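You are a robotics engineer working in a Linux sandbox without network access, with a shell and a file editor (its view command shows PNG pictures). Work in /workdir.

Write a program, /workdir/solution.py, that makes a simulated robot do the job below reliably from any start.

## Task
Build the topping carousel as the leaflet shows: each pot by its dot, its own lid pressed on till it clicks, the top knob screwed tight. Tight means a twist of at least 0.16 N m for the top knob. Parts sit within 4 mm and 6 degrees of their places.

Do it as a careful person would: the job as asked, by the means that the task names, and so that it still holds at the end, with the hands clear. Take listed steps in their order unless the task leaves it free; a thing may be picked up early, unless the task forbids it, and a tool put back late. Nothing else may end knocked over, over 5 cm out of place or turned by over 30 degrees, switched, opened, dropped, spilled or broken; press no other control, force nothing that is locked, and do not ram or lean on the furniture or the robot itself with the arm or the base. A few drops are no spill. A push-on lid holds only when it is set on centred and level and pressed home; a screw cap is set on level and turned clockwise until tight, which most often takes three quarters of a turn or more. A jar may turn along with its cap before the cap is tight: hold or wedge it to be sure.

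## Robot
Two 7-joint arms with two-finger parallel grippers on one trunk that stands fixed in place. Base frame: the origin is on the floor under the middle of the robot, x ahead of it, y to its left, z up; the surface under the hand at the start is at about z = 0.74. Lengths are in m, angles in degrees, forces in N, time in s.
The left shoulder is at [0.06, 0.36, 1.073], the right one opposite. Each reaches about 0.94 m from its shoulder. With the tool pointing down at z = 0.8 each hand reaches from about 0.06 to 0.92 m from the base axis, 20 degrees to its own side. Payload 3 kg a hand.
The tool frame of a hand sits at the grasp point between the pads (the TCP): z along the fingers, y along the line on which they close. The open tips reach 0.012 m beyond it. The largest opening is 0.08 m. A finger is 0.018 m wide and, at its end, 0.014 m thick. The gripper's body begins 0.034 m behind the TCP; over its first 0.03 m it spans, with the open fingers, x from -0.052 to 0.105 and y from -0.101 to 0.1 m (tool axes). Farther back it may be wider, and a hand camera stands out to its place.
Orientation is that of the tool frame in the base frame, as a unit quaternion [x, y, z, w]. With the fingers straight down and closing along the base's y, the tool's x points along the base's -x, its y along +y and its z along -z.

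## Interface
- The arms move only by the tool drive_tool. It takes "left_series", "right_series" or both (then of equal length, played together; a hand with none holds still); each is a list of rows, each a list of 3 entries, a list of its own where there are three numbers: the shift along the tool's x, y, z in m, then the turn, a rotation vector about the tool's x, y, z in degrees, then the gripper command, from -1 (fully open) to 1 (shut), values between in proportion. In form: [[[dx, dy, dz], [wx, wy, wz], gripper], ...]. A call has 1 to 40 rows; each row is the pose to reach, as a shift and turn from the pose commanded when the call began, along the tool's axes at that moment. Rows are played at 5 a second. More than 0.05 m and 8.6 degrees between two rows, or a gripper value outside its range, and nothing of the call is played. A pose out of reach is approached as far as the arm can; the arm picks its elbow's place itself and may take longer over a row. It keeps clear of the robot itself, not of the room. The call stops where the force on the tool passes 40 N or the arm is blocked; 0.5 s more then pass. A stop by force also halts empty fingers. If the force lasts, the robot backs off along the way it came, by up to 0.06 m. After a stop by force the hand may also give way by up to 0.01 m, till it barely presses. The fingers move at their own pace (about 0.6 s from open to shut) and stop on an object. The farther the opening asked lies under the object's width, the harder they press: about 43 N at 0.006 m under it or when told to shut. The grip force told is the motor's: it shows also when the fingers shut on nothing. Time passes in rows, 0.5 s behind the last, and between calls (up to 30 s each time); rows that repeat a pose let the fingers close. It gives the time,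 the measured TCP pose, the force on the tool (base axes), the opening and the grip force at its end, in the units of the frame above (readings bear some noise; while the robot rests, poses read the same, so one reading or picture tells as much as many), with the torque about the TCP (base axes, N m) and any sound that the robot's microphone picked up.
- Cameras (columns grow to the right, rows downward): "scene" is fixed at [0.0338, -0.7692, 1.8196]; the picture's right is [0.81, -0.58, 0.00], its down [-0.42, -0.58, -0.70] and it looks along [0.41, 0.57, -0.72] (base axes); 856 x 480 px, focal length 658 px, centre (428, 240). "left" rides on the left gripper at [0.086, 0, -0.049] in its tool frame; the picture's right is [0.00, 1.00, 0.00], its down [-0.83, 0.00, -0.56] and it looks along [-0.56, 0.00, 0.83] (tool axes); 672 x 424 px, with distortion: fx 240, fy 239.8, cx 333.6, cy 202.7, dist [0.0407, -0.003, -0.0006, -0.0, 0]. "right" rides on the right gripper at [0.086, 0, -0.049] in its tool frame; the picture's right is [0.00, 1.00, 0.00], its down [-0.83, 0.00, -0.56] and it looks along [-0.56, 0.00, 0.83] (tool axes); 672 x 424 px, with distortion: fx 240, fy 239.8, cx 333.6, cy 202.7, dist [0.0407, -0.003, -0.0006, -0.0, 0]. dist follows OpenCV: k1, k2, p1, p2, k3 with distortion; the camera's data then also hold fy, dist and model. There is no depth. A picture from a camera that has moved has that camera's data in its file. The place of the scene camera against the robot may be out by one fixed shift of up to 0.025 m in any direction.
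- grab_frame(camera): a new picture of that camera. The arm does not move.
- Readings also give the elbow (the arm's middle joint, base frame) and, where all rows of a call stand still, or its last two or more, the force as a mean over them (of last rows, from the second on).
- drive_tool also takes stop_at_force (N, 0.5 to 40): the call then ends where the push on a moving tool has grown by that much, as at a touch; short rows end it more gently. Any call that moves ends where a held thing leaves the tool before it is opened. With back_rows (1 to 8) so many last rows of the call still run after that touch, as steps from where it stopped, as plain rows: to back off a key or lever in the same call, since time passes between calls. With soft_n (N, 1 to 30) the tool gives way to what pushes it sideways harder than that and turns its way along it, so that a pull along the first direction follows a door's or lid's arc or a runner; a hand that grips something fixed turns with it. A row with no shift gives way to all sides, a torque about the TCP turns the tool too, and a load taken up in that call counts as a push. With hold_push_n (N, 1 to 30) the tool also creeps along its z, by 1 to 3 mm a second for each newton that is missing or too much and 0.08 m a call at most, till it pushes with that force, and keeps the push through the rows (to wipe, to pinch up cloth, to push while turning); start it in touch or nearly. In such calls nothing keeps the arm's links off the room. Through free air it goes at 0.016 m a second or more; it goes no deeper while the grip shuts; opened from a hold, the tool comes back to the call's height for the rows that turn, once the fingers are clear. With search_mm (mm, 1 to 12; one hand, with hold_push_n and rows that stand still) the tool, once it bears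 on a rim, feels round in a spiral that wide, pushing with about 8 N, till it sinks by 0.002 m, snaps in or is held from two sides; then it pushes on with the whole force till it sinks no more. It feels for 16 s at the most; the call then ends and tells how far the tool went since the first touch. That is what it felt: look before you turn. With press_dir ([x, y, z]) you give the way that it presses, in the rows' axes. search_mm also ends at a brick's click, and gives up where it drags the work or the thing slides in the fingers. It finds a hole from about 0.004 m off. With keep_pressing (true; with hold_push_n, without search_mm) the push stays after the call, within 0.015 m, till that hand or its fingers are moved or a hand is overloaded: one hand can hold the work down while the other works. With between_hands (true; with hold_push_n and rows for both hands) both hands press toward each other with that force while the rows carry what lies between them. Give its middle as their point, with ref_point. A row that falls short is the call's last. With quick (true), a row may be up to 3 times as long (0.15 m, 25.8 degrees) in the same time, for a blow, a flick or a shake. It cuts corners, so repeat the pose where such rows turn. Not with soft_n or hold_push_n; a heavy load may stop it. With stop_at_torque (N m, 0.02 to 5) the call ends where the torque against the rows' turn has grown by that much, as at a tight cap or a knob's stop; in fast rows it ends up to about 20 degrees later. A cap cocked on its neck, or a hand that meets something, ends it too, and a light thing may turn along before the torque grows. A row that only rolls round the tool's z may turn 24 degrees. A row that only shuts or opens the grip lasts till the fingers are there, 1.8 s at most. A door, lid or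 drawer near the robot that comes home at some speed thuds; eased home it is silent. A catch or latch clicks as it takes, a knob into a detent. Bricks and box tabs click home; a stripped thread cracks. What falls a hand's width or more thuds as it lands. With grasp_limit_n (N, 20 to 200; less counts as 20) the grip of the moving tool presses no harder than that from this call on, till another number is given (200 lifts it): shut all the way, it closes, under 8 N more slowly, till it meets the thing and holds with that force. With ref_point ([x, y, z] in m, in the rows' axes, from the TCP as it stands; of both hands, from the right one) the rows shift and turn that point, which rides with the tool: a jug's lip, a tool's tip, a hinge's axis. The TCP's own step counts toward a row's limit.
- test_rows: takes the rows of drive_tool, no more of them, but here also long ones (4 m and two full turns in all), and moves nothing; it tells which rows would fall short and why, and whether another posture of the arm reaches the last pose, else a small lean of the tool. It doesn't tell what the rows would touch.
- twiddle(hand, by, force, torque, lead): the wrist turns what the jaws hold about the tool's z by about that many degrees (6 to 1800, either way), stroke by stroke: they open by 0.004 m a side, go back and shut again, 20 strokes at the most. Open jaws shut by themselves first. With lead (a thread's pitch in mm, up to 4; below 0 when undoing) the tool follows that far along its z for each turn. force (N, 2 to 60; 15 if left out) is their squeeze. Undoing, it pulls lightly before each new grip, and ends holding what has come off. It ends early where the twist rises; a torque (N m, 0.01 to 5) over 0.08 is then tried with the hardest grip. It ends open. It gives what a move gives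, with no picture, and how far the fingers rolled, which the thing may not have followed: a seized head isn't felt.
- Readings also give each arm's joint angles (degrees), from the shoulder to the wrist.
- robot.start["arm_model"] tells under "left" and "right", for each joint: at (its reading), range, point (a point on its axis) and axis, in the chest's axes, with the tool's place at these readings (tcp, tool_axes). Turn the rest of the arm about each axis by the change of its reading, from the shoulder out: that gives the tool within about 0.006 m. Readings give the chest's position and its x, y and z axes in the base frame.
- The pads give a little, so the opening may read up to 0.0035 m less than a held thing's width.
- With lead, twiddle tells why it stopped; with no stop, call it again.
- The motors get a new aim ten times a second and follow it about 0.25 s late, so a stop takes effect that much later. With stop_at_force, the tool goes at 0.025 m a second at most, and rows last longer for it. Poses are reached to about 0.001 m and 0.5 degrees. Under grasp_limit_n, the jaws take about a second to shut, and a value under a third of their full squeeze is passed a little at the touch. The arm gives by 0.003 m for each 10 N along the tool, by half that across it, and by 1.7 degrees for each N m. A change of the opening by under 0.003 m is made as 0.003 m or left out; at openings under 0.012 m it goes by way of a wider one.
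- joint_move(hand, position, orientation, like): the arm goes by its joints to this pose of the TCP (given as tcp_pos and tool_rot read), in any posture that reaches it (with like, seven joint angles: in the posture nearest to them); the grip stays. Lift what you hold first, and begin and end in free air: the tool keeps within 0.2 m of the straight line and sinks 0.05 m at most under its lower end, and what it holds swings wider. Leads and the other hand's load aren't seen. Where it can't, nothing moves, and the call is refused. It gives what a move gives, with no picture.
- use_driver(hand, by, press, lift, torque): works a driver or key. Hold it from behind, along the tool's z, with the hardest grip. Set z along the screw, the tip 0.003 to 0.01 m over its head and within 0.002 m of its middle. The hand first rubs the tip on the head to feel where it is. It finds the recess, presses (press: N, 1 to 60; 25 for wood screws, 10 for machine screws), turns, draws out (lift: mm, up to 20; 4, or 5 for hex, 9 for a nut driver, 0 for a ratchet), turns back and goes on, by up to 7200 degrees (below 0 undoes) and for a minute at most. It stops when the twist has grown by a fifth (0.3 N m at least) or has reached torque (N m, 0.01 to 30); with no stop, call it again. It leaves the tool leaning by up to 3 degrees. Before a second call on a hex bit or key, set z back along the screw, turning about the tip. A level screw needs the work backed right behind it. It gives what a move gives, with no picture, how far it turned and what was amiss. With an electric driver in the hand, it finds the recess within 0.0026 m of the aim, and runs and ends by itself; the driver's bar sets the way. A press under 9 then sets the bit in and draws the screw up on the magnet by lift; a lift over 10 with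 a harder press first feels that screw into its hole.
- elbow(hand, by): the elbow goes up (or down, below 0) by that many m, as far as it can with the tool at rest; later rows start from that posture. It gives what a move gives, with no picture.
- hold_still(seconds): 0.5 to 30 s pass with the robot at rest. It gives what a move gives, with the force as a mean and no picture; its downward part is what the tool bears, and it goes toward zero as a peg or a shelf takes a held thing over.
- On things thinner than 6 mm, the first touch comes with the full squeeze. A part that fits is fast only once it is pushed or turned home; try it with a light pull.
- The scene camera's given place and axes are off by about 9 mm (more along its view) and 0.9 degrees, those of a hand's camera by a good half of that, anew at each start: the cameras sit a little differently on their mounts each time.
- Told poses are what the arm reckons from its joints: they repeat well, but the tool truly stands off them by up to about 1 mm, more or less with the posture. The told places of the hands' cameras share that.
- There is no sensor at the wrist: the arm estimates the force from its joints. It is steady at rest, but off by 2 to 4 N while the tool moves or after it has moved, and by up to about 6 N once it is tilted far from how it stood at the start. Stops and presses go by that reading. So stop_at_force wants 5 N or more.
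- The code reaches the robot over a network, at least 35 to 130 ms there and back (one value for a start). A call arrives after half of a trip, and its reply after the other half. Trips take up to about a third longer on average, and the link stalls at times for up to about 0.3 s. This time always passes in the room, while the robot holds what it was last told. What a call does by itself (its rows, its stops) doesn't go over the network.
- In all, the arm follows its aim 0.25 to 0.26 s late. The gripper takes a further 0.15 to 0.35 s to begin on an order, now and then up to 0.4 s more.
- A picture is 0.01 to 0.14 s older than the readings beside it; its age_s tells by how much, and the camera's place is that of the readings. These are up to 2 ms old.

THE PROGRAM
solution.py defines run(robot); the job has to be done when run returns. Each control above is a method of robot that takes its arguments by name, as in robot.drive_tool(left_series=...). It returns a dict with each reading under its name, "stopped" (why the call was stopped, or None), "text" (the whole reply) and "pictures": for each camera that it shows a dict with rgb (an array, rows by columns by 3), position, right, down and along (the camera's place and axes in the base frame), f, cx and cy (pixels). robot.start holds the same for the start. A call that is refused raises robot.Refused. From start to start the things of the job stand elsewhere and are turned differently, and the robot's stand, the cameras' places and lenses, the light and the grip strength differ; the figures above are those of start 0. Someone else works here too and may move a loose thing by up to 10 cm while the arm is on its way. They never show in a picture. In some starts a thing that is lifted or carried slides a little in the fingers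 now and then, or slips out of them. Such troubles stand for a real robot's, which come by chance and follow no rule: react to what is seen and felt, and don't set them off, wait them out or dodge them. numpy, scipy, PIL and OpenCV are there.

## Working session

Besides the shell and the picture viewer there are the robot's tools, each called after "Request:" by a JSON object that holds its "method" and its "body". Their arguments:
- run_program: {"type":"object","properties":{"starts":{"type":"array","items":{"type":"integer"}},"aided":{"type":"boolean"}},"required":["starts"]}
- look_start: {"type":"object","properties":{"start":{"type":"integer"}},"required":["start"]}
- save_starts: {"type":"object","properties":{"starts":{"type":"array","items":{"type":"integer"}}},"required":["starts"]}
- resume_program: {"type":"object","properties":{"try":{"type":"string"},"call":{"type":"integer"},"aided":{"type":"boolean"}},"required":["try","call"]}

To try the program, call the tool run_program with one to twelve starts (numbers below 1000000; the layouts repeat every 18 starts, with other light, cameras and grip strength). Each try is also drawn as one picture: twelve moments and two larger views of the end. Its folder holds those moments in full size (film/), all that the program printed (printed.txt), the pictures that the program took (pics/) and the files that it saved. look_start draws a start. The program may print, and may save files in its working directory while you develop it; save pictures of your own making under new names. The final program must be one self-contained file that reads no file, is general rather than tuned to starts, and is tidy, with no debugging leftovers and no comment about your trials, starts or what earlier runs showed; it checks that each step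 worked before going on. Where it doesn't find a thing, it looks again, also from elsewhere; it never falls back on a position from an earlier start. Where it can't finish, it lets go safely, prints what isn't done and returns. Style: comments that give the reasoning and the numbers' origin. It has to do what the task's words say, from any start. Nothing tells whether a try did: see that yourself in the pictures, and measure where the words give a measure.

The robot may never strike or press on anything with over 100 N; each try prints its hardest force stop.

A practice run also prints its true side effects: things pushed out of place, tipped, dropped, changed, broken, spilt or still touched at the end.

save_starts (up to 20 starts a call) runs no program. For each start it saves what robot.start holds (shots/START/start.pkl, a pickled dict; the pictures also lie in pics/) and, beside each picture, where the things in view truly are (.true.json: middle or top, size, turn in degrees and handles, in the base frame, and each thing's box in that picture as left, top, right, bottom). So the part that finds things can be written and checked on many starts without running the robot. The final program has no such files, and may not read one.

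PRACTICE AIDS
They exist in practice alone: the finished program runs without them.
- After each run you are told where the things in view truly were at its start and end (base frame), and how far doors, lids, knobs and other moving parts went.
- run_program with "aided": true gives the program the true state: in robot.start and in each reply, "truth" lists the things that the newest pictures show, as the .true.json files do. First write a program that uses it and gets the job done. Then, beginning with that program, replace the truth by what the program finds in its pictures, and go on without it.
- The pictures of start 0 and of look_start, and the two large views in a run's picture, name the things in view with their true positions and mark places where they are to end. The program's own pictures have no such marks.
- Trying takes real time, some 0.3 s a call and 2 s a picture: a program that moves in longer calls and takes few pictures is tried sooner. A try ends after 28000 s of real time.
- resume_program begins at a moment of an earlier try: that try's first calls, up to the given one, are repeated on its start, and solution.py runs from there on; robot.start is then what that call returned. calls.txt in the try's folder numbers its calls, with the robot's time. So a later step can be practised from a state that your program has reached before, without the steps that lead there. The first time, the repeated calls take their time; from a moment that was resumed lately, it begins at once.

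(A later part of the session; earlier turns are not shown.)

```bash
cd /workdir/dev/src; sed -n 50,115p 30_vision.py; cat 40_arm.py
```

```text
# The ranges take in both a pot and its filling.
HUES = {"red": (-12, 11, 0.55, 0.2), "orange": (17, 35, 0.66, 0.5),
        "yellow": (41, 58, 0.55, 0.5), "green": (66, 150, 0.35, 0.12),
        "purple": (-105, -24, 0.27, 0.2), "brass": (30, 52, 0.55, 0.25),
        "wood": (27, 42, 0.42, 0.35)}
TABLE_TINT = np.array([1.12, 1.0, 0.82])       # the table's colour when marble shows neutral


class Camera:
    """What is learnt about a hand camera: its true seat on the mount and its tint."""

    def __init__(self, picture, tcp, tool):
        eye, axes = self.told(picture)
        self.eye_in_tool, self.axes_in_tool = (eye - tcp) @ tool, tool.T @ axes
        self.forget()

    def forget(self):
        self.shift, self.turn, self.gain = np.zeros(3), np.eye(3), np.ones(3)
        self.doubt = 0.01                      # how far the seat may still be off

    def balance(self, views):
        """Set the white balance from the strip of table in front of the trays."""
        floor = Floor(views)
        strip = (floor.x > 0.3) & (floor.x < 0.48) & (abs(floor.y - 0.15) < 0.45)
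        laid = [floor.seen(view, view.image, TABLE_Z) for view in views]
        colour = np.median(np.vstack([image[strip & (weight > 0.5)] for image, weight in laid]), 0)
        self.gain = TABLE_TINT / (colour / colour[1])
        for view in views:
            view.refresh()

    @staticmethod
    def told(picture):
        axes = np.column_stack([picture["right"], picture["down"], picture["along"]])
        return np.array(picture["position"], float), Rotation.from_matrix(axes).as_matrix()


class View:
    """A picture with the camera's place and the pose of the hand that took it."""

    def __init__(self, picture, camera, width):
        self.camera, self.width = camera, width
        self.told_eye, self.told_axes = camera.told(picture)
        self.tool = self.told_axes @ camera.axes_in_tool.T
        self.tcp = self.told_eye - self.tool @ camera.eye_in_tool
        self.focal = np.array([picture["f"], picture.get("fy", picture["f"])])
        self.centre = np.array([picture["cx"], picture["cy"]])
        self.lens = np.array(picture.get("dist", np.zeros(5)), float)
        self.image = cv2.GaussianBlur(picture["rgb"].astype(np.float32), (0, 0), 0.7)
        self.tensor = None
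        self.refresh()

    def refresh(self):
        """Take over the camera's latest calibration."""
        self.eye = self.told_eye + self.told_axes @ self.camera.shift
        self.axes = self.told_axes @ self.camera.turn
        self.paints = {}
        # The fingers, and the palm's rounded edge as it shows at the picture's border.
        self.hand = (np.vstack([finger_boxes(self.width), (-0.03, -0.1, -0.04, 0.012, 0.1, -0.034)])
                     + self.camera.doubt * np.array([-1, -1, -1, 1, 1, 1]))
        self.free = np.ones(self.image.shape[:2], np.uint8)
        for box in self.hand:
            outline = self.project(self.tcp + corners(box) @ self.tool.T)
            cv2.fillConvexPoly(self.free, cv2.convexHull(outline.round().astype(np.int32)), 0)

    def project(self, points):
        local = (points - self.eye) @ self.axes
# ---------------------------------------------------------------------------- moving

class Chain:
    """An arm's joints, to judge poses before the arm is sent there."""

    def __init__(self, model, chest):
        self.at, self.range = np.radians(model["at"]), np.array(model["range"], float)
        self.points = np.array(model["point"]) + chest
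        self.axes = np.array(model["axis"]) / np.linalg.norm(model["axis"], axis=1)[:, None]
        self.cross = np.cross(np.eye(3), self.axes[:, None])
        self.tcp = np.array(model["tcp"]) + chest
        self.tool = Rotation.from_matrix(np.transpose(model["tool_axes"])).as_matrix()
        self.shoulder, self.sense = self.points[0], -np.sign(self.axes[0, 2])

    def forward(self, angles):
        turn, shift = np.tile(np.eye(3), (len(angles), 1, 1)), np.zeros((len(angles), 3))
        points, axes = [], []
        for point, axis, cross, angle in zip(self.points, self.axes, self.cross, (angles - self.at).T):
            points.append(turn @ point + shift)
            axes.append(turn @ axis)
            angle = angle[:, None, None]
            turn = turn @ (np.eye(3) + np.sin(angle) * cross + (1 - np.cos(angle)) * (cross @ cross))
            shift = points[-1] - turn @ point
        return turn @ self.tcp + shift, turn @ self.tool, np.stack(points, 1), np.stack(axes, 1)

    def solve(self, tcps, yaws, tools):
        """How strained the arm is at each pose (infinite if out of reach), and its joints'
        angles there, with the elbow straight up."""
        azimuth = np.arctan2(*(tcps - self.shoulder).T[1::-1])
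        angles = np.tile(np.radians([0, 30, 0, 110, 0, 50, 0]), (len(tcps), 1))
        angles[:, 0], angles[:, 6] = -self.sense * azimuth, self.sense * (np.radians(yaws) - azimuth)
        for damping in [1e-3] * 7 + [3e-5] * 7:
            tcp, tool, points, axes = self.forward(angles)
            # A radian counts as 0.2 m, the length of hand and wrist.
            twist = Rotation.from_matrix(tools @ tool.transpose(0, 2, 1)).as_rotvec()
            error = np.c_[tcps - tcp, 0.2 * twist]
            slopes = np.concatenate([np.cross(axes, tcp[:, None] - points), 0.2 * axes], 2)
            slopes[:, 2] = 0
            normal = slopes.transpose(0, 2, 1) @ slopes + damping * np.eye(6)
            change = (slopes @ np.linalg.solve(normal, error[..., None]))[..., 0]
            angles += change / np.maximum(1, abs(change).max(1) / 0.4)[:, None]
            angles[:, 3] = np.maximum(angles[:, 3], np.radians(28))
        angles = np.degrees(angles)
        # The controller stops stretching 27 degrees short of the elbow's end. Elsewhere it may
        # pick a slightly different posture, so strain begins well before a joint's end.
        spare = np.minimum(angles - self.range[:, 0] - [8, 8, 0, 28, 8, 8, 8], self.range[:, 1] - angles - 8)
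        strain = (np.maximum([37, 27, 0, 28, 37, 32, 39] - spare, 0) ** 2).sum(1) / 25 ** 2
        feasible = (np.linalg.norm(error, axis=1) < 0.002) & (spare > 0).all(1)
        return np.where(feasible, strain, np.inf), angles


class Arm:
    """One arm. Rows count from the pose last commanded, which no reply tells, so it is
    tracked here as the aim."""

    def __init__(self, robot, side):
        self.robot, self.side = robot, side
        self.chain = Chain(robot.start["arm_model"][side], np.array(robot.start["chest position"]))
        self.heard, self.parked = "", False
        # The thing in the fingers: its place and axes in the tool frame, and the opening on it.
        self.held = self.hold = self.span = None
        self.read(robot.start)
        self.aim, self.aim_tool, self.opening = self.tcp, self.tool, OPEN
        picture = robot.start["pictures"].get(side) or self.picture()
        self.camera = Camera(picture, self.tcp, self.tool)

    def read(self, reply):
        self.tcp = np.array(reply[f"{self.side}_tcp_pos"])
        self.tool = Rotation.from_quat(reply[f"{self.side}_tool_rot"]).as_matrix()
        self.width = reply[f"{self.side}_width"]
        self.force = np.array(reply[f"{self.side}_contact_force"])
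        self.joints = reply[f"{self.side}_joint angles"]
        self.heard += str(reply.get("heard") or "")
        if self.held:
            self.held.pos = self.tcp + self.tool @ self.hold[0]
            self.held.rot = self.tool @ self.hold[1]

    def take(self, thing):
        """From now on the thing rides with the tool, as it lies now."""
        self.held, self.span = thing, self.width
        self.hold = (thing.pos - self.tcp) @ self.tool, self.tool.T @ thing.rot

    def load(self):
        """Points on the held thing, in the tool frame."""
        return self.hold[0] + self.held.shape.skin @ self.hold[1].T if self.held else np.zeros((0, 3))

    def tcp_for(self, place, tool=None):
        """Where the TCP has to be to put the held thing's underside at this place."""
        return place - (self.aim_tool if tool is None else tool) @ self.hold[0]

    def picture(self):
        return self.robot.grab_frame(camera=self.side)["pictures"][self.side]

    def look(self):
        return View(self.picture(), self.camera, self.width)

    def angles(self):
        """Yaw and pitch of the aim. The yaw counts on past 180 as the last joint does."""
        rough = bearing(self.aim - self.chain.shoulder) + self.chain.sense * self.joints[6]
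        yaw = rough + wrap(bearing(self.aim_tool[:, 1]) - 90 - rough)
        return yaw, np.degrees(np.arcsin(self.aim_tool[:, 2] @ heading(yaw)))

    def order(self, control, **arguments):
        try:
            reply = getattr(self.robot, control)(**arguments)
        except self.robot.Refused as refusal:
            raise Trouble(f"the robot refused: {refusal}") from refusal
        self.read(reply)
        return reply

    def move(self, place=None, yaw=None, pitch=None, opening=None, step=0.045, rest=0, via=(), **options):
        """Go in straight lines, then stay for some rows. True if a touch ended the move."""
        start = np.array([*self.aim, *self.angles()])
        goal = start.copy()
        for part, value in ((slice(3), place), (3, yaw), (4, pitch)):
            goal[part] = start[part] if value is None else value
        self.opening = self.opening if opening is None else opening
        self.parked = False
        poses = []
        for a, b in itertools.pairwise([start, *via, goal]):
            # A row may turn 8.6 degrees; 7 leaves room to take out a small sideways lean.
            count = int(max(np.linalg.norm((b - a)[:3]) / step, np.linalg.norm((b - a)[3:]) / 7)) + 1
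            poses.extend(np.linspace(a, b, count + 1)[1:])
        poses = np.array(poses + [goal] * rest)
        while len(poses):
            # A call takes 40 rows, and its turns have to stay under half a turn.
            count = (np.linalg.norm(poses[:40, 3:] - poses[0, 3:], axis=1) < 150).sum()
            if self.play(poses[:count], options):
                return True
            poses = poses[count:]
        return False

    def play(self, poses, options):
        origin, tools = self.aim, tool_rotation(poses[:, 3], poses[:, 4])
        turns = Rotation.from_matrix(self.aim_tool.T @ tools).as_rotvec(degrees=True)
        grip = float(np.clip(1 - 2 * self.opening / OPEN, -1, 1))
        rows = [[shift.tolist(), turn.tolist(), grip]
                for shift, turn in zip((poses[:, :3] - origin) @ self.aim_tool, turns)]
        reply = self.order("drive_tool", **{f"{self.side}_series": rows}, **options)
        note(self, reply, poses[-1], options)  # DBG
        stopped = reply["stopped"]
        short = "out of reach" in reply["text"] and np.linalg.norm(self.tcp - poses[-1, :3]) > 0.003
        self.aim, self.aim_tool = poses[-1, :3], tools[-1]
        if stopped and "row's line" in stopped:
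            along = (self.aim - origin) / (np.linalg.norm(self.aim - origin) + 1e-9)
            self.aim = origin + along * (along @ (self.tcp - origin))
        elif stopped or short or "search_mm" in options:
            self.aim, self.aim_tool = self.tcp, self.tool
        else:
            self.follow_reading()
        if self.held and self.width < self.span - 0.006:
            self.held.doubted, self.held = True, None
            raise Trouble("it slipped out of the fingers")
        if short:
            raise Trouble("a pose was out of reach")
        if stopped and not options:
            raise Trouble(stopped)
        return bool(stopped)

    def straighten(self, place, yaw):
        """Go there by the joints and end with the elbow up. Under rows it wanders round, and
        near the shoulder it can flip over, until a joint is at its end."""
        tool = tool_rotation([yaw], [0])
        angles = self.chain.solve(np.array([place]), [yaw], tool)[1][0]
        self.order("joint_move", hand=self.side, position=list(place), like=angles.tolist(),
                   orientation=Rotation.from_matrix(tool[0]).as_quat().tolist())
        self.aim, self.aim_tool = np.array(place), tool[0]
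        self.follow_reading()
        note("straighten", self.side, self.joints)  # DBG

    def follow_reading(self):
        """The tool scatters by 0.5 mm about the commanded pose, so a reading corrects the aim
        only in part, unless they differ by much more, as they do after a push."""
        gap = self.tcp - self.aim
        turn = Rotation.from_matrix(self.tool @ self.aim_tool.T).as_rotvec()
        self.aim = self.aim + gap * (1 if np.linalg.norm(gap) > 0.003 else 0.15)
        turn *= 1 if np.linalg.norm(turn) > np.radians(2) else 0.15
        self.aim_tool = Rotation.from_rotvec(turn).as_matrix() @ self.aim_tool

    def lower(self, z, step=0.0015, force=6):
        """Lower the held thing's underside to z, or till it touches. Contacts are stiff
        (3.3 N a mm) and a stop comes 0.3 s late, hence the short steps."""
        return self.move(self.tcp_for(at_height(self.aim + self.aim_tool @ self.hold[0], z)),
                         step=step, stop_at_force=force)

    def rise(self, by):
        self.move(self.aim + by * UP, step=0.025, rest=1)

    def let_go(self):
        """Open no wider than it takes: the neighbours are close."""
        self.held = None
        self.move(opening=self.span + CLEARANCE, rest=2)

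    def body(self, poses, width):
        """For poses (x, y, z, yaw, pitch): the strain, and points all over hand, load and forearm."""
        tools = tool_rotation(poses[:, 3], poses[:, 4])
        strain, angles = self.chain.solve(poses[:, :3], poses[:, 3], tools)
        joints, axes = self.chain.forward(np.radians(angles))[2:]
        own = np.vstack([surface(finger_boxes(width), 0.006), BODY, self.load()])
        back = axes[:, 4] * self.chain.sense
        wrist = np.stack([np.cross(axes[:, 5], back), axes[:, 5], back], 1)
        return strain, np.hstack([poses[:, None, :3] + own @ tools.transpose(0, 2, 1),
                                  joints[:, 4:5] + FOREARM @ wrist, joints[:, 3:4] + 0.08 * HALF_BALL])
```

```bash
cd /workdir/dev/src; cat 50_table.py
```

```text
# ---------------------------------------------------------------------------- the table

LEAFLET_HEIGHT, LEAFLET_LEAN = 0.27, 0.52      # it goes back 0.52 m for each m up
YAW_STEP = 10                                  # grips are chosen among yaws this far apart
BERTH = 0.014                                  # a gap this wide counts as wholly safe


class Table:
    """The parts, and the room that there is between them."""

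    def __init__(self):
        kinds = [("foot", "white"), ("ring", "black"), ("turntable", "wood"), ("spacer", "black"),
                 ("tier", "wood"), ("knob", "brass"), ("bottle", "green"), ("bottle", "red"),
                 *itertools.product(("pot", "lid"), DOTS)]
        self.things = [Thing(kind, colour) for kind, colour in kinds]
        self["foot"].done = True               # it stays where it stands
        self.ground = Relief(TABLE_Z)          # the table and the trays' floors
        self.rims, self.leaflet = Relief(0), Relief(0)
        self.right_end, self.left_end, self.far_end = -2.0, 2.0, 2.0
        self.first_yaw = None

    def __getitem__(self, name):
        return next(thing for thing in self.things if thing.name == name)

    def known(self):
        return [thing for thing in self.things if thing.pos is not None]

    def level(self, place):
        return float(self.ground.at(place))

    def footing(self, points):
        """How low the fingers may go."""
        return np.maximum(self.ground.at(points), self.rims.at(points)) + 0.0015

    def rest(self, thing):
        """A fit scatters by 1 mm in height, but nothing reaches into the ground."""
        thing.pos = thing.pos + max(0, self.level(thing.pos) - thing.bottom) * UP

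    def base(self):
        """The part of the carousel that shows best where it stands and how it is turned."""
        return self["turntable" if self["turntable"].done else "foot"]

    def is_due(self, thing):
        return all(self[name].done for name in ORDER[:ORDER.index(thing.name)])

    def seat(self, thing):
        """The part that a thing goes onto, the thing's place there, and the height of the
        rim or tip that it has to get past."""
        if thing.kind == "pot":
            guide = self["turntable"]
            well = WELL_CIRCLE * heading(60 * DOTS.index(thing.colour))
            return guide, guide.to_base(well + 0.0045 * UP), guide.pos[2] + 0.014
        if thing.kind == "lid":
            guide = self[f"{thing.colour} pot"]
            return guide, guide.pos + 0.0323 * UP, guide.top
        if thing.kind == "bottle":
            # The leaflet has the red bottle over the orange pot, the green one over the red pot.
            guide = self["tier"]
            side = np.sign(guide.rot[:, 0] @ self["turntable"].rot[:, 0])
            side *= 1 if thing.colour == "red" else -1
            return guide, guide.to_base([side * TIER_WELL, 0, 0.003]), guide.pos[2] + 0.014
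        guide = self["tier"] if thing.kind == "knob" else self.base()
        return guide, at_height(guide.pos, TABLE_Z + STACK[thing.kind]), SPINDLE_TIP

    def turn_due(self, thing):
        """By how much a thing has to be turned on its way, and after what angle that repeats."""
        if thing.kind == "tier":               # it lies along the line from orange to red
            return self["turntable"].yaw - thing.yaw, 180
        if thing.kind == "turntable":          # it lay as the leaflet draws it
            return self.first_yaw - thing.yaw, 360
        return 0, YAW_STEP

    def seated(self, thing):
        """Whether a thing is home. Its seat holds it to 1 mm; one that has missed it stands
        0.01 m higher, or leans."""
        off = thing.pos - self.seat(thing)[1]
        turn = wrap(*self.turn_due(thing)) if thing.kind == "tier" else 0
        note("SEATED", thing.name, (off * 1000).round(1), "tilt %.1f turn %.1f" % (thing.tilt, turn))  # DBG
        return abs(off).max() < 0.005 and thing.tilt < 6 and abs(turn) < 4

    def settle(self, thing):
        thing.pos, thing.rot = at_height(thing.pos, self.seat(thing)[1][2]), about_z(thing.yaw)
        thing.done = True

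    # ------------------------------------------------------------------------ room to move

    def read_room(self, views):
        """Find the table's ends, the trays and the leaflet."""
        floor = Floor(views)
        laid = [floor.seen(view, np.log(view.image * view.camera.gain + 1), TABLE_Z) for view in views]

        # The table's grain runs along y and stripes it every 0.02 m; walls and floor have none.
        grain = np.zeros(floor.x.shape, np.float32)
        for shade, weight in laid:
            fine, coarse = (cv2.GaussianBlur(np.float32(shade.mean(2)), (0, 0), sigmaX=2, sigmaY=blur)
                            for blur in (0.6, 2.0))
            whole = cv2.erode(np.float32(weight > 0.5), np.ones((9, 9)))
            grain = np.maximum(grain, cv2.medianBlur(abs(fine - coarse), 5) * whole)
        grained = floor.smooth(np.float32(grain > 0.007), 0.012) > 0.5
        across = grained[(floor.x[:, 0] > 0.3) & (floor.x[:, 0] < 0.65)].mean(0) > 0.6
        self.right_end, self.left_end = np.percentile(floor.y[0, across], [0, 100])
        top = self.inland(floor.points) > 0

        # The logarithm of blue over red is about -0.3 to -0.7 on the table, above 0 on a tray.
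        cool = (sum((shade[..., 2] - shade[..., 0]) * weight for shade, weight in laid)
                - 0.1) / (sum(weight for _, weight in laid) + 0.1)
        back = self["turntable"].pos[0] + 0.215            # the turntable lies on a tray
        slate = (cool > -0.12) & top & (floor.x < back) & ~floor.near(self["foot"].pos, 0.11)
        trays = [cv2.minAreaRect(patch) for patch in self.patches(floor, slate, 0.012)]
        trays = [tray for tray in trays if min(tray[1]) > 0.25]    # both are about 0.32 m square
        for middle, size, angle in trays:
            # A rim is 0.005 m wide, and its place is known to 0.003 m.
            for relief, more, z in ((self.ground, 0, TABLE_Z + TRAY_FLOOR),
                                    (self.rims, 0.006, TABLE_Z + TRAY_RIM), (self.rims, -0.016, 0)):
                relief.draw(cv2.boxPoints((middle, np.add(size, more), angle)), z)

        # The leaflet stands behind the trays, 0.2 to 0.4 cooler than the table beside it.
        back = max((cv2.boxPoints(tray)[:, 0].max() for tray in trays), default=back)
        paper = (cool > np.median(cool[:, across], 1)[:, None] + 0.16) & (floor.x > back) & top
        self.far_end = floor.x.max()
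        for patch in self.patches(floor, paper, 0.02):
            front = np.percentile(patch[:, 0], 1)
            sides = np.percentile(patch[patch[:, 0] < front + 0.03, 1], [0, 100]) + [-0.01, 0.01]
            self.far_end = front + LEAFLET_LEAN * LEAFLET_HEIGHT + 0.02
            for rise in np.arange(0, LEAFLET_HEIGHT, 0.01):
                strip = itertools.product((front + LEAFLET_LEAN * rise, self.far_end), sides)
                self.leaflet.draw(np.array(list(strip)), TABLE_Z + rise + 0.01)
            note("leaflet", front, sides)  # DBG
        note("room", self.right_end, self.left_end, self.far_end, [np.round(tray[0] + tray[1], 3) for tray in trays])  # DBG

    @staticmethod
    def patches(floor, mask, least_area):
        joined = cv2.morphologyEx(np.uint8(mask), cv2.MORPH_CLOSE, np.ones((5, 5)))
        count, labels = cv2.connectedComponents(joined)
        patches = [np.float32(floor.points[labels == i]) for i in range(1, count)]
        return [patch for patch in patches if len(patch) * floor.STEP ** 2 > least_area]

    def inland(self, points):
        """How far places lie from the table's nearest end; its front is at x = 0.25 or nearer."""
        x, y = points[..., 0], points[..., 1]
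        return np.min([x - 0.25, self.far_end - x, y - self.right_end, self.left_end - y], 0)

    def off_walls(self, points):
        """The least gap of each set of points to the walls beyond the left and the far end."""
        return np.minimum(self.left_end + 0.015 - points[..., 1], self.far_end - points[..., 0]).min(-1)

    def relief(self, skip=()):
        """The heights of all that stands on the ground."""
        relief, skip = Relief(self.leaflet.heights), [thing.name for thing in skip if thing]
        pieces = [thing.to_base(piece) for thing in self.known() if thing.name not in skip
                  for piece in thing.shape.pieces]
        for piece in sorted(pieces, key=lambda piece: piece[:, 2].max()):
            relief.draw(piece, piece[:, 2].max())
        return relief

    def judge(self, arm, poses, width, skip=()):
        """For poses (x, y, z, yaw, pitch): the arm's strain, and the least gap to anything on
        the way down to them."""
        strain, points = arm.body(poses, width)
        z, relief, gaps = points[..., 2], self.relief(skip), np.zeros(len(poses))
        clear = np.isfinite(strain) & (z > self.footing(points)).all(1)
        for margin in (0.002, 0.004, 0.006, 0.01, BERTH):
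            if clear.any():
                clear[clear] = (z[clear] > relief.widened(margin).at(points[clear]) + margin).all(1)
                gaps[clear] = margin
        return strain, np.minimum(gaps, self.off_walls(points))

    def free_spots(self, thing, wish, away_from=()):
        """Flat places with room for the thing and the fingers, those near the wish first."""
        bare = np.uint8(self.relief([thing]).heights + self.rims.heights == 0)
        room = Relief(Relief.STEP * cv2.distanceTransform(bare, cv2.DIST_L2, 5))
        spots = np.array(list(itertools.product(np.arange(0.3, 1, 0.02), np.arange(-0.7, 1, 0.02))))
        room = np.minimum(room.at(spots), self.inland(spots) - 0.02) - thing.shape.radius
        cost = np.where(room > 0.01, np.linalg.norm(spots - wish, axis=1) - 3 * np.minimum(room, 0.08), np.inf)
        for place in away_from:
            cost[np.linalg.norm(spots - place[:2], axis=1) < 0.11 + thing.shape.height] = np.inf
        found = []
        while len(found) < 10 and np.isfinite(cost).any():
            spot = spots[cost.argmin()]
            found.append(at_height(spot, self.level(spot)))
            cost[np.linalg.norm(spots - spot, axis=1) < 0.07] = np.inf
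        return found

    # ------------------------------------------------------------------------ following things

    def slack(self, thing):
        """How far a thing may be off, along and about x, y and z."""
        spin = 5 if thing.kind in ("tier", "turntable") else 0
        if thing.done or thing.tilt < 0.01 and abs(thing.pos[2] - self.level(thing.pos)) < 0.005:
            return 0.004, 0.004, 0.0015, 0, 0, spin
        return 0.004, 0.004, 0.003, 4, 4, 4

    def confirm(self, views, thing, span, slack=None, turns=(0,), lifts=(0,)):
        """Fit a thing that should be about where it was last known. False if it is not there."""
        before = thing.pos, thing.rot
        align(views, thing, span, self.known(), turns, lifts, step=max(0.0015, span / 25))
        adjust(views, [thing], slack or self.slack(thing), self.known())
        edges, colour = evidence(views, thing, self.known())
        note("confirm", thing.name, thing.pos, ((thing.pos - before[0]) * 1000).round(1), "yaw %.1f tilt %.1f e %.2f c %.2f" % (thing.yaw, thing.tilt, edges, colour))  # DBG
        if edges > (0.22 if colour > 0.3 else 0.4):     # colours fade in the hand's shadow
            thing.doubted = False
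            return True
        thing.pos, thing.rot = before
        return False

    def confirm_base(self, views):
        """Follow the carousel: its turntable spins at a touch, and the whole may be moved."""
        base = self.base()
        pos, rot = base.pos, base.rot
        spins = base.kind == "turntable"
        slack = (0.004, 0.004, 0, 0, 0, 5 * spins)
        for span, turns in ((0.005, range(-6, 7, 2)), (0.11, range(-30, 30, 4))):
            if self.confirm(views, base, span, slack, turns if spins else (0,)):
                break
        else:
            return False
        if spins:
            self.read_dots(views)
        self["foot"].doubted = False
        turn = base.rot @ rot.T
        for thing in self.known():
            if thing.done and thing is not base:
                thing.pos, thing.rot = base.pos + turn @ (thing.pos - pos), turn @ thing.rot
        return True

    def watch(self, view, skip=()):
        """Mark loose things that lie in plain view and yet show neither edges nor colour there."""
        for thing in self.known():
            loose = not thing.done or thing.kind in ("pot", "bottle")
            steep = apart(view.eye, thing.pos) < 1.5 * (view.eye[2] - thing.top)
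            if loose and steep and thing not in skip and thing.in_plain_view(view, self.known()):
                if max(evidence([view], thing, self.known())) < 0.22:
                    note("doubt", thing.name, evidence([view], thing, self.known()))  # DBG
                    thing.doubted = True

    def search(self, views, things):
        """Find things that stand upright on the ground, anywhere that the views show."""
        floor, trials = Floor(views), []
        for thing in things:
            thing.pos = None
        allowed = (self.inland(floor.points) > 0) & (self.relief().at(floor.points) < TABLE_Z + 0.01)
        for thing in things:
            for place, yaw in floor.standing(thing, allowed):
                trial = thing.put(at_height(place, self.level(place)), about_z(yaw))
                near = [view for view in views if apart(view.eye, place) < 1.2 * (view.eye[2] - TABLE_Z)]
                turns = {"tier": range(-9, 10, 3), "turntable": range(0, 60, 4)}.get(thing.kind, [0])
                align(near, trial, 0.018, self.known(), turns, step=0.003)
                align(near, trial, 0.002, self.known(), step=0.001)
                edges, colour = evidence(near, trial, self.known())
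                note("  trial", thing.name, trial.pos, "e %.2f c %.2f" % (edges, colour))  # DBG
                if edges > 0.22 and colour > 0.3:
                    trials.append((edges * np.sqrt(colour), thing, trial, near))
        for _, thing, trial, near in sorted(trials, key=lambda entry: -entry[0]):
            clash = any(apart(other.pos, trial.pos) < 0.8 * (other.shape.profile[0, 0] + trial.shape.profile[0, 0])
                        for other in self.known())
            if thing.pos is None and not clash:
                thing.pos, thing.rot, thing.doubted = trial.pos, trial.rot, False
                adjust(near, [thing], self.slack(thing), self.known(), reaches=(2.5, 1.5))
                if thing.kind == "turntable":
                    self.read_dots(near)
                note("found", thing.name, thing.pos, thing.yaw, _)  # DBG

    def search_fallen(self, views, thing):
        """Find a thing that may stand, lie or lean on anything, or have dropped into its seat."""
        self.search(views, [thing])
        upright = thing.put(thing.pos, thing.rot)
        trials = [upright] if thing.pos is not None else []
        thing.pos, others = None, [other for other in self.known() if other is not thing]
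        floor, flat = Floor(views), thing.kind in ("tier", "turntable")
        spins = {"tier": range(0, 180, 15), "turntable": range(0, 60, 15)}.get(thing.kind, [0])
        # Ring and spacer are alike at both ends; the two wide parts don't turn over.
        tilts = range(0, 46 if flat else 91 if thing.kind in ("ring", "spacer") else 181, 15)
        turns = [Rotation.from_rotvec(tilt * heading(azimuth), degrees=True).as_matrix() @ about_z(spin)
                 for tilt in tilts for spin in spins for azimuth
                 in np.linspace(0, 360, max(1, round(24 * np.sin(np.radians(tilt)))), endpoint=False)]
        heights = np.maximum(self.relief().at(floor.points), self.ground.at(floor.points))
        heights[self.inland(floor.points) < 0] = np.inf
        middle = 0.007 if flat else thing.shape.height / 2
        starts = [[thing.put(place - middle * turn[:, 2], turn) for turn in turns]
                  for place in floor.blobs(thing, others, heights)]
        if self.is_due(thing):
            starts.append([thing.put(self.seat(thing)[1], about_z(spin)) for spin in spins])
        for poses in starts:
            near = sorted(views, key=lambda view: np.linalg.norm(view.eye - poses[0].pos))[:4]
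            scores = [align(near, pose, 0.012, others, lifts=np.arange(-0.012, 0.013, 0.004), step=0.003)
                      for pose in poses]
            for index in np.argsort(scores)[-8:]:
                adjust(near, [poses[index]], (0.01, 0.01, 0.01, 15, 15, 15), others, (5, 4, 3, 2, 1.5, 1.5))
                trials.append(poses[index])

        # Heavy ballast favours the pose that explains the most edges, such as those inside a lid.
        # A free fit always does a little better than one held upright, which gets a head start.
        best = 0.0
        for trial in trials:
            near = sorted(views, key=lambda view: np.linalg.norm(view.eye - trial.pos))[:4]
            edges, colour = evidence(near, trial, others)
            merit = evidence(near, trial, others, ballast=40 * len(near))[0] * np.sqrt(colour)
            merit *= 1.1 if trial is upright else 1
            note("  trial", thing.name, trial.pos, "tilt %.0f e %.2f c %.2f m %.3f" % (trial.tilt, edges, colour, merit))  # DBG
            if edges > 0.22 and colour > 0.25 and trial.bottom > TABLE_Z - 0.004 and merit > best:
                thing.pos, thing.rot, best = trial.pos, trial.rot, merit
        if thing.pos is None:
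            return
        if thing.tilt > 90 and thing.kind in ("ring", "spacer"):
            thing.pos, thing.rot = thing.to_base(thing.shape.height * UP), thing.rot * [1, -1, -1]
        if thing.tilt < 4 and abs(thing.pos[2] - self.level(thing.pos)) < 0.004:
            thing.rot = about_z(thing.yaw)
        if thing.kind == "turntable":
            self.read_dots(views)
        note("fallen", thing.name, thing.pos, thing.rot[:, 2], "tilt %.0f m %.3f" % (thing.tilt, best))  # DBG

    def read_dots(self, views):
        """The turntable's outline repeats every 60 degrees; the dots' colours tell its yaw."""
        turntable = self["turntable"]
        dots = turntable.to_base([DOT_CIRCLE * heading(60 * i) + 0.014 * UP for i in range(6)])
        votes = np.zeros((6, 6))
        for view in views:
            shown = view.sees(dots) & turntable.in_the_open(dots, view, self.known())
            votes += [view.sample(view.paint(colour), view.project(dots)) * shown for colour in DOTS]
        scores = [np.trace(np.roll(votes, -steps, 1)) for steps in range(6)]
        note("dots", np.round(scores, 1))  # DBG
        if max(scores) > scores[0] + 1:
            turntable.rot = turntable.rot @ about_z(60 * np.argmax(scores))
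```

```bash
cd /workdir/dev/src; sed -n 1,320p 60_job.py
```

```text
# ---------------------------------------------------------------------------- the job

LOOK_HEIGHT = 1.1        # at this height the hand is clear of everything on the table
HOVER = 0.075            # from this far above a grip the camera sees the part past the fingers
TRIES = 8

# Pitches at which a part can be put in its place, best first. The spindle stands 0.155 m out of
# the foot, so for the low parts the hand leans and lets it pass between palm and camera.
PITCHES = {"ring": (-40,), "turntable": (-40,), "spacer": (-40,), "knob": (0,), "tier": (0, 15, 30),
           "pot": (0, -15, 15, 30), "lid": (0, -15, 15), "bottle": (0, 20, 30, 42)}
TABLE_PITCHES = (0, 20, -20, 30, -35, 42, -48)
SHALLOWS = (0, 0.6, 1)
LEAN_RANGE = (-68, 22)   # beyond these pitches the hand meets the table before a low part does
SPINDLE_ROOM = 0.095     # so much of the spindle may stand above the TCP of the leaning hand

Grip = collections.namedtuple("Grip", "arm yaw pitch shallow end_yaw")


def stand_off(load, pitch):
    """How high the TCP is when the load (points in the tool frame) is down, or the hand nearly."""
    up = tool_rotation(0, pitch)[2]
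    return max(-(load @ up).min(), 0.004 - (BODY @ up).min())


def cheapest_lanes(tolls, stride, lane):
    """The way through rows of tolls, from middle lane to middle lane, that costs the least."""
    lanes = np.arange(tolls.shape[1])
    change = abs(lanes - lanes[:, None])
    length = np.where(change <= 2, np.hypot(stride, lane * change), np.inf)
    total, sources = np.where(lanes == lanes.mean(), 0, np.inf), []
    for behind, ahead in itertools.pairwise(tolls):
        options = total + length * (behind + ahead[:, None])
        sources.append(options.argmin(1))
        total = options.min(1)
    way = [len(lanes) // 2]
    for source in sources[::-1]:
        way.append(source[way[-1]])
    return total[way[0]], way[::-1]


class Job:
    def __init__(self, robot):
        self.table = Table()
        self.arms = [Arm(robot, "left"), Arm(robot, "right")]
        self.tried = collections.defaultdict(list)     # the grips used on each part so far
        self.came_from = []                    # where the held part stood, if on the ground

    # ------------------------------------------------------------------------ getting about

    def route(self, arm, start, goal):
        """Poses between two others that clear everything.

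        A load is carried low and round other things rather than over them, so that it
        comes to little harm should it slip.
        """
        table, stride = self.table, 0.022 if arm.held else 0.04
        relief = table.relief([arm.held]).widened(BERTH)
        relief.heights = np.max([relief.heights, table.ground.heights, table.rims.heights], 0)
        count = int(max(apart(start, goal) / stride, np.linalg.norm((goal - start)[3:]) / 7)) + 2
        along = np.linspace(0, 1, count)
        # A short way with a wide turn may need the hand to draw in, rather than to step aside.
        across = bearing(goal - start) + 90 if apart(start, goal) > 0.15 else bearing(goal[:3] - arm.chain.shoulder)
        aside = np.outer(0.02 * np.arange(-12, 13), [*heading(across), 0, 0])
        ways = []
        for turning in ((0, 1), (0, 0.6), (0.4, 1)):       # turn all the way, early or late
            share = np.column_stack([along] * 3 + [ramp(along, *turning)] * 2)
            poses = ((start + share * (goal - start))[:, None] + aside).reshape(-1, 5)
            strain, points = arm.body(poses, max(arm.width, arm.opening))
            climb = (relief.at(points) + BERTH - points[..., 2]).max(1)
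            if arm.held:
                fall = poses[:, 2] + climb - stand_off(arm.load(), start[4]) - TABLE_Z
                tolls = 1 + 40 * fall + 2 * (relief.at(poses) > TABLE_Z + 0.006) + 100 * (table.inland(poses) < 0.05)
            else:
                climb = np.maximum(climb, 0)
                tolls = 1 + 10 * climb
            tolls += 30 * ramp(strain, 1, 5) + 300 * ramp(table.off_walls(points), BERTH, 0)
            poses[:, 2] += climb
            cost, lanes = cheapest_lanes(tolls.reshape(count, -1), max(apart(start, goal) / count, 0.01), 0.02)
            ways.append((cost, poses.reshape(count, -1, 5)[np.arange(count), lanes]))
            if cost < 2.1 * max(apart(start, goal), 0.01 * count):     # nothing is in the way
                break
        way = min(ways, key=lambda entry: entry[0])[1]
        way[[0, -1], 2] = np.maximum(way[[0, -1], 2], [start[2], goal[2]])
        # Each height holds for the neighbouring poses too, and is reached by a slope.
        steps = np.maximum(abs(np.arange(count) - np.arange(count)[:, None]) - 1, 0)
        way[:, 2] = (way[:, 2] - 1.2 * stride * steps).max(1)
        note("route", arm.side, "cost %.2f top %.3f low %.3f aside %.2f n %d" % (min(w[0] for w in ways), way[:, 2].max(), way[:, 2].min(), abs((way[:, :2] - start[:2]) @ aside[-1, :2]).max() / 0.24, count))  # DBG
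        return way

    def travel(self, arm, place, yaw, pitch, opening=None):
        start, goal = np.array([*arm.aim, *arm.angles()]), np.array([*place, yaw, pitch])
        way = self.route(arm, start, goal)
        if opening is not None and arm.aim[2] < way[0, 2] - 0.002:     # get clear before the jaws move
            arm.move(way[0, :3], rest=1)
        # The arm rounds corners, so it rests for a row at the top of a climb or descent.
        arm.move(place, yaw, pitch, opening, 0.035 if arm.held else 0.048, rest=1, via=[way[0], *way, way[-1]])

    def park(self, arm):
        """Draw a hand back to its own side, out of the other arm's way."""
        place, yaw = ((0.33, 0.47, 1.15), 0) if arm.side == "left" else ((0.33, -0.55, 1.15), -20)
        if not arm.parked:
            try:
                self.travel(arm, place, yaw, 0)
            except Trouble:
                arm.rise(max(0, LOOK_HEIGHT - arm.aim[2]))
            if abs(arm.joints[2]) > 10 or apart(arm.aim, place) > 0.01:
                arm.straighten(place, yaw)
            arm.parked = True

    def take_turn(self, arm):
        """Park the other hand, and this one too if its elbow has wandered far."""
        for other in self.arms:
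            if other is not arm or abs(arm.joints[2]) > 40:
                self.park(other)

    def view_from(self, arm, eye, yaw, pitch):
        """Take a picture with the camera about there; a view cut short is still a view."""
        with contextlib.suppress(Trouble):
            self.travel(arm, eye - tool_rotation(yaw, pitch) @ arm.camera.eye_in_tool, yaw, pitch, OPEN)
        return arm.look()

    def view_of(self, arm, place, distance, yaw, pitch):
        """A picture with this place in its middle, from nearby if the arm can't get just there."""
        eye = place - distance * tool_rotation(yaw, pitch) @ arm.camera.axes_in_tool[:, 2]
        inward = -heading(bearing(eye - arm.chain.shoulder))
        eyes = eye + np.array([back * inward + rise * UP for rise in (0, 0.05, 0.1, 0.15)
                               for back in (0, 0.05, -0.05, 0.1, -0.1, 0.15, 0.2, 0.25, 0.3)])
        tcps = eyes - tool_rotation(yaw, pitch) @ arm.camera.eye_in_tool
        strain, gaps = self.table.judge(arm, np.c_[tcps - 0.03 * UP, [[yaw, pitch]] * len(tcps)], OPEN)
        cost = np.linalg.norm(eyes - eye, axis=1) + 0.03 * strain + (gaps < BERTH)
        return self.view_from(arm, eyes[cost.argmin()], yaw, pitch) if cost.min() < 1 else arm.look()

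    # ------------------------------------------------------------------------ finding things

    def overview(self, arm):
        """Three pictures from high over the arm's half of the table. The fingers hide one
        side of each, so the camera faces three ways."""
        self.take_turn(arm)
        side = arm.chain.sense
        middle = 0.42 if side > 0 else -0.15
        return [self.view_from(arm, np.array([x, middle + side * y, z]), -side * yaw, pitch)
                for x, y, z, yaw, pitch in ((0.52, -0.02, 1.25, 0, -28), (0.62, 0.03, 1.22, 85, -25),
                                            (0.72, -0.1, 1.2, 160, -30))]

    def calibrate(self, arm, anchor):
        """Learn a camera's tint and seat from views of one large part, and return the views."""
        side, camera = arm.chain.sense, arm.camera
        for _ in range(3):
            camera.forget()
            views = self.overview(arm)
            camera.balance(views)
            self.table.search(views, [anchor])
            if anchor.pos is None:
                continue
            # Close views at other leans tell the camera's shift from its turn.
            sight = anchor.pos + [0, 0 if side > 0 else -0.12, 0.02]
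            views += [self.view_of(arm, sight + offset * heading(90 - side * yaw), distance, -side * yaw, pitch)
                      for offset, distance, yaw, pitch in ((0.04, 0.33, 130, -5), (-0.04, 0.3, 70, -38),
                                                           (0.05, 0.33, 30, 5), (-0.05, 0.3, -25, -20))]
            for reaches in ((12, 9, 6, 4), (3, 2, 1.5)):
                adjust(views, [anchor], (0.02, 0.02, 0.002, 0, 0, 5), (), reaches, camera)
            note("seat", arm.side, camera.shift * 1000, Rotation.from_matrix(camera.turn).as_rotvec(degrees=True), np.round([evidence([v], anchor)[0] for v in views], 2))  # DBG
            # If a view disagrees, the part was moved between the pictures.
            if all(evidence([view], anchor)[0] > 0.3 for view in views if anchor.in_plain_view(view, ())):
                camera.doubt = 0.003
                for view in views:
                    view.refresh()
                return views
        raise Trouble(f"the {anchor.name} is not to be made out")

    def survey(self):
        """Look over the table with each hand, calibrate both cameras and find every part."""
        table, (left, right) = self.table, self.arms
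        for arm in self.arms:
            arm.move(at_height(arm.aim, max(arm.aim[2], LOOK_HEIGHT)))
        views = self.calibrate(right, table["foot"]) + self.calibrate(left, table["turntable"])
        table.read_dots(views)
        table.first_yaw = table["turntable"].yaw
        table.read_room(views)
        table.search(views, [thing for thing in table.things if thing.pos is None])
        # With many flat parts on known levels in the fit, the cameras' seats come out better.
        for arm in self.arms:
            own = [view for view in views if view.camera is arm.camera]
            flat = [thing for thing in table.known() if thing.kind not in ("knob", "spacer", "bottle")
                    and min(apart(view.eye, thing.pos) for view in own) < 0.25]
            for thing in flat:
                thing.pos[2] = table.level(thing.pos)
            adjust(own, flat, (0.004, 0.004, 0, 0, 0, 5), table.known(), (2.5, 2, 1.5, 1.5), arm.camera)
            arm.camera.doubt = 0.0005
            note("seat", arm.side, arm.camera.shift * 1000, Rotation.from_matrix(arm.camera.turn).as_rotvec(degrees=True))  # DBG

    def look_at(self, place):
        """Pictures of a place from three sides, by the nearer hand."""
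        arm = min(self.arms, key=lambda arm: apart(arm.chain.shoulder, place))
        self.take_turn(arm)
        facing, side = bearing(place - arm.chain.shoulder), arm.chain.sense
        return [self.view_of(arm, at_height(place, TABLE_Z + 0.03), 0.33, facing - side * yaw, pitch)
                for yaw, pitch in ((-30, -10), (60, -15), (150, -15))]

    def find(self, thing):
        """Look for a thing where it was last known, then over the whole table."""
        note("find", thing.name)  # DBG
        table, was_done = self.table, thing.done
        if thing.kind == "foot":
            if not table.confirm_base(self.look_at(thing.pos)):
                raise Trouble("the carousel is not to be made out")
            return
        thing.done = False
        for _ in range(2):
            if thing.pos is None:
                table.search_fallen([view for arm in self.arms for view in self.overview(arm)], thing)
            if thing.pos is None:
                break
            views = self.look_at(thing.pos)
            if apart(thing.pos, table.base().pos) < 0.2 and thing.kind != "turntable":
                table.confirm_base(views)
            table.search_fallen(views, thing)
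            if thing.pos is not None:
                for view in views:
                    table.watch(view, [thing])
                # A part that has dropped into its seat can stay, unless it has to click or be screwed.
                if table.is_due(thing) and table.seated(thing) and (was_done or thing.kind not in ("lid", "knob")):
                    table.settle(thing)
                break
        thing.doubted = False

    # ------------------------------------------------------------------------ choosing a grip

    def costs(self, arm, tcps, yaws, pitch, width, skip, hover=HOVER):
        """For each yaw, how awkward it is to come down to a pose (infinite: impossible)."""
        poses = np.c_[tcps + np.zeros((len(yaws), 3)), yaws, np.full(len(yaws), pitch)]
        strain, gaps = self.table.judge(arm, poses, width + CLEARANCE, skip)
        strain += arm.chain.solve(poses[:, :3] + hover * UP, yaws, tool_rotation(yaws, pitch))[0]
        return 0.75 * strain + np.where(gaps > 0, 6 * ramp(gaps, BERTH, 0) ** 2, np.inf)

    def taking(self, thing, arm, yaws, pitch, shallow):
        """The costs of taking a thing. Grips like those that have failed on it cost more."""
        foot = self.table["foot"]
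        skip = [thing, foot] if apart(foot.pos, thing.pos) < 0.01 else [thing]
        shyness = sum(ramp(abs(yaws - grip.yaw), 50, 0) for grip in self.tried[thing.name]
                      if (grip.arm, grip.pitch) == (arm, pitch))
        return (self.costs(arm, thing.grip_point(yaws, pitch, shallow), yaws, pitch, thing.width, skip)
                + shyness + 2 * shallow)

    def best_grip(self, thing, goal, pitches, shallows=(0,), turn=(0, YAW_STEP), hover=HOVER, skip=()):
        """The best way to take a thing and set it down at goal with one hand, if there is any."""
        yaws, foot = np.arange(-230.0, 231, YAW_STEP), self.table["foot"]
        end_yaws = yaws + wrap(turn[0], YAW_STEP)
        turns = end_yaws - yaws[:, None]
        turning = np.where(abs(wrap(turns - turn[0], turn[1])) < 1, abs(turns) / 400, np.inf)
        # Round the spindle, the camera should face the middle: it then sees the whole turntable.
        if 0.03 < apart(foot.pos, goal) < 0.1:
            turning += 0.7 * (1 - np.cos(np.radians(end_yaws - bearing(foot.pos - goal))))
        least, best = np.inf, None
        for shallow, (rank, pitch), arm in itertools.product(shallows, enumerate(pitches), self.arms):
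            if 2 * shallow + 0.7 * rank > least:
                continue
            taking = self.taking(thing, arm, yaws, pitch, shallow)
            if np.isinf(taking).all():
                continue
            tcps = thing.put(goal, np.eye(3)).grip_point(end_yaws, pitch, shallow)
            setting = self.costs(arm, tcps, end_yaws, pitch, thing.width, [thing, *skip], hover)
            total = taking[:, None] + setting + turning + 0.7 * rank + 0.3 * arm.parked
            if total.min() < least:
                first, last = np.unravel_index(total.argmin(), total.shape)
                least, best = total.min(), Grip(arm, yaws[first], pitch, shallow, end_yaws[last])
        note("grip", thing.name, best and (round(float(least), 2), best.arm.side, *np.round(best[1:], 1).tolist()))  # DBG
        return best

    def release_height(self, thing):
        """The lowest that a part's underside gets while it is held."""
        seat = self.table.seat(thing)[1]
        if thing.kind in ("ring", "turntable"):
            return max(seat[2], SPINDLE_TIP - SPINDLE_ROOM - thing.shape.grip[0] - dip(-40))
        return seat[2]

    def hover_height(self, thing):
        """The height of a part's underside from which the camera sees its seat below it."""
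        return self.table.seat(thing)[2] + (0.025 if thing.kind in STACK else 0.035)

    def grip_to_seat(self, thing):
        guide, seat, _ = self.table.seat(thing)
        goal = at_height(seat, self.release_height(thing))
        skip = [self.table["foot"]] if thing.kind in STACK else [guide] if thing.kind == "lid" else []
        return self.best_grip(thing, goal, PITCHES[thing.kind], turn=self.table.turn_due(thing),
                              hover=self.hover_height(thing) - goal[2], skip=skip)

    def landing(self, arm, thing, load, yaw, pitch, spots):
        """The first spot where the hand can set a load down at this pitch, and the yaw for it."""
        yaws = yaw + np.arange(-180, 181, YAW_STEP)
        for spot in spots:
            tcp = spot + (stand_off(load, pitch) + 0.003) * UP
            cost = self.costs(arm, tcp, yaws, pitch, thing.width, [thing])
            if cost.min() < 5:
                return spot, yaws[np.argmin(cost + abs(yaws - yaw) / 200)]
        return None

    def move_aside(self, thing, away_from=()):
        """Set a thing on a free spot: away from some places, or else one from which it can go
        to its seat."""
        if not self.best_grip(thing, thing.pos, TABLE_PITCHES, SHALLOWS):
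            return False
        middle = thing.pos[1] if away_from else (thing.pos[1] + self.table["foot"].pos[1]) / 2
        for spot in self.table.free_spots(thing, (0.45, middle), away_from):
            if away_from or self.grip_to_seat(thing.put(spot, thing.rot)):
                if grip := self.best_grip(thing, spot, TABLE_PITCHES, SHALLOWS):
                    self.pick(thing, grip)
                    self.set_down(grip.arm, spot, grip.end_yaw, grip.pitch)
                    return True
        return False

    def stand_up(self, thing, away_from=()):
        """Grip a fallen or leaning thing across its axis and turn it upright by pitching the hand.

        The hand pitches through 90 degrees at the most, so a thing that lies on its head
        goes onto its side first; one that is hemmed in is first moved as it lies.
        """
        axis, options = thing.rot[:, 2], []
        yaws = wrap(bearing(axis), YAW_STEP) + np.arange(-230, 231, YAW_STEP)
        yaws = np.array([yaw for yaw in yaws if abs(axis @ heading(yaw + 90)) < 0.2])
```

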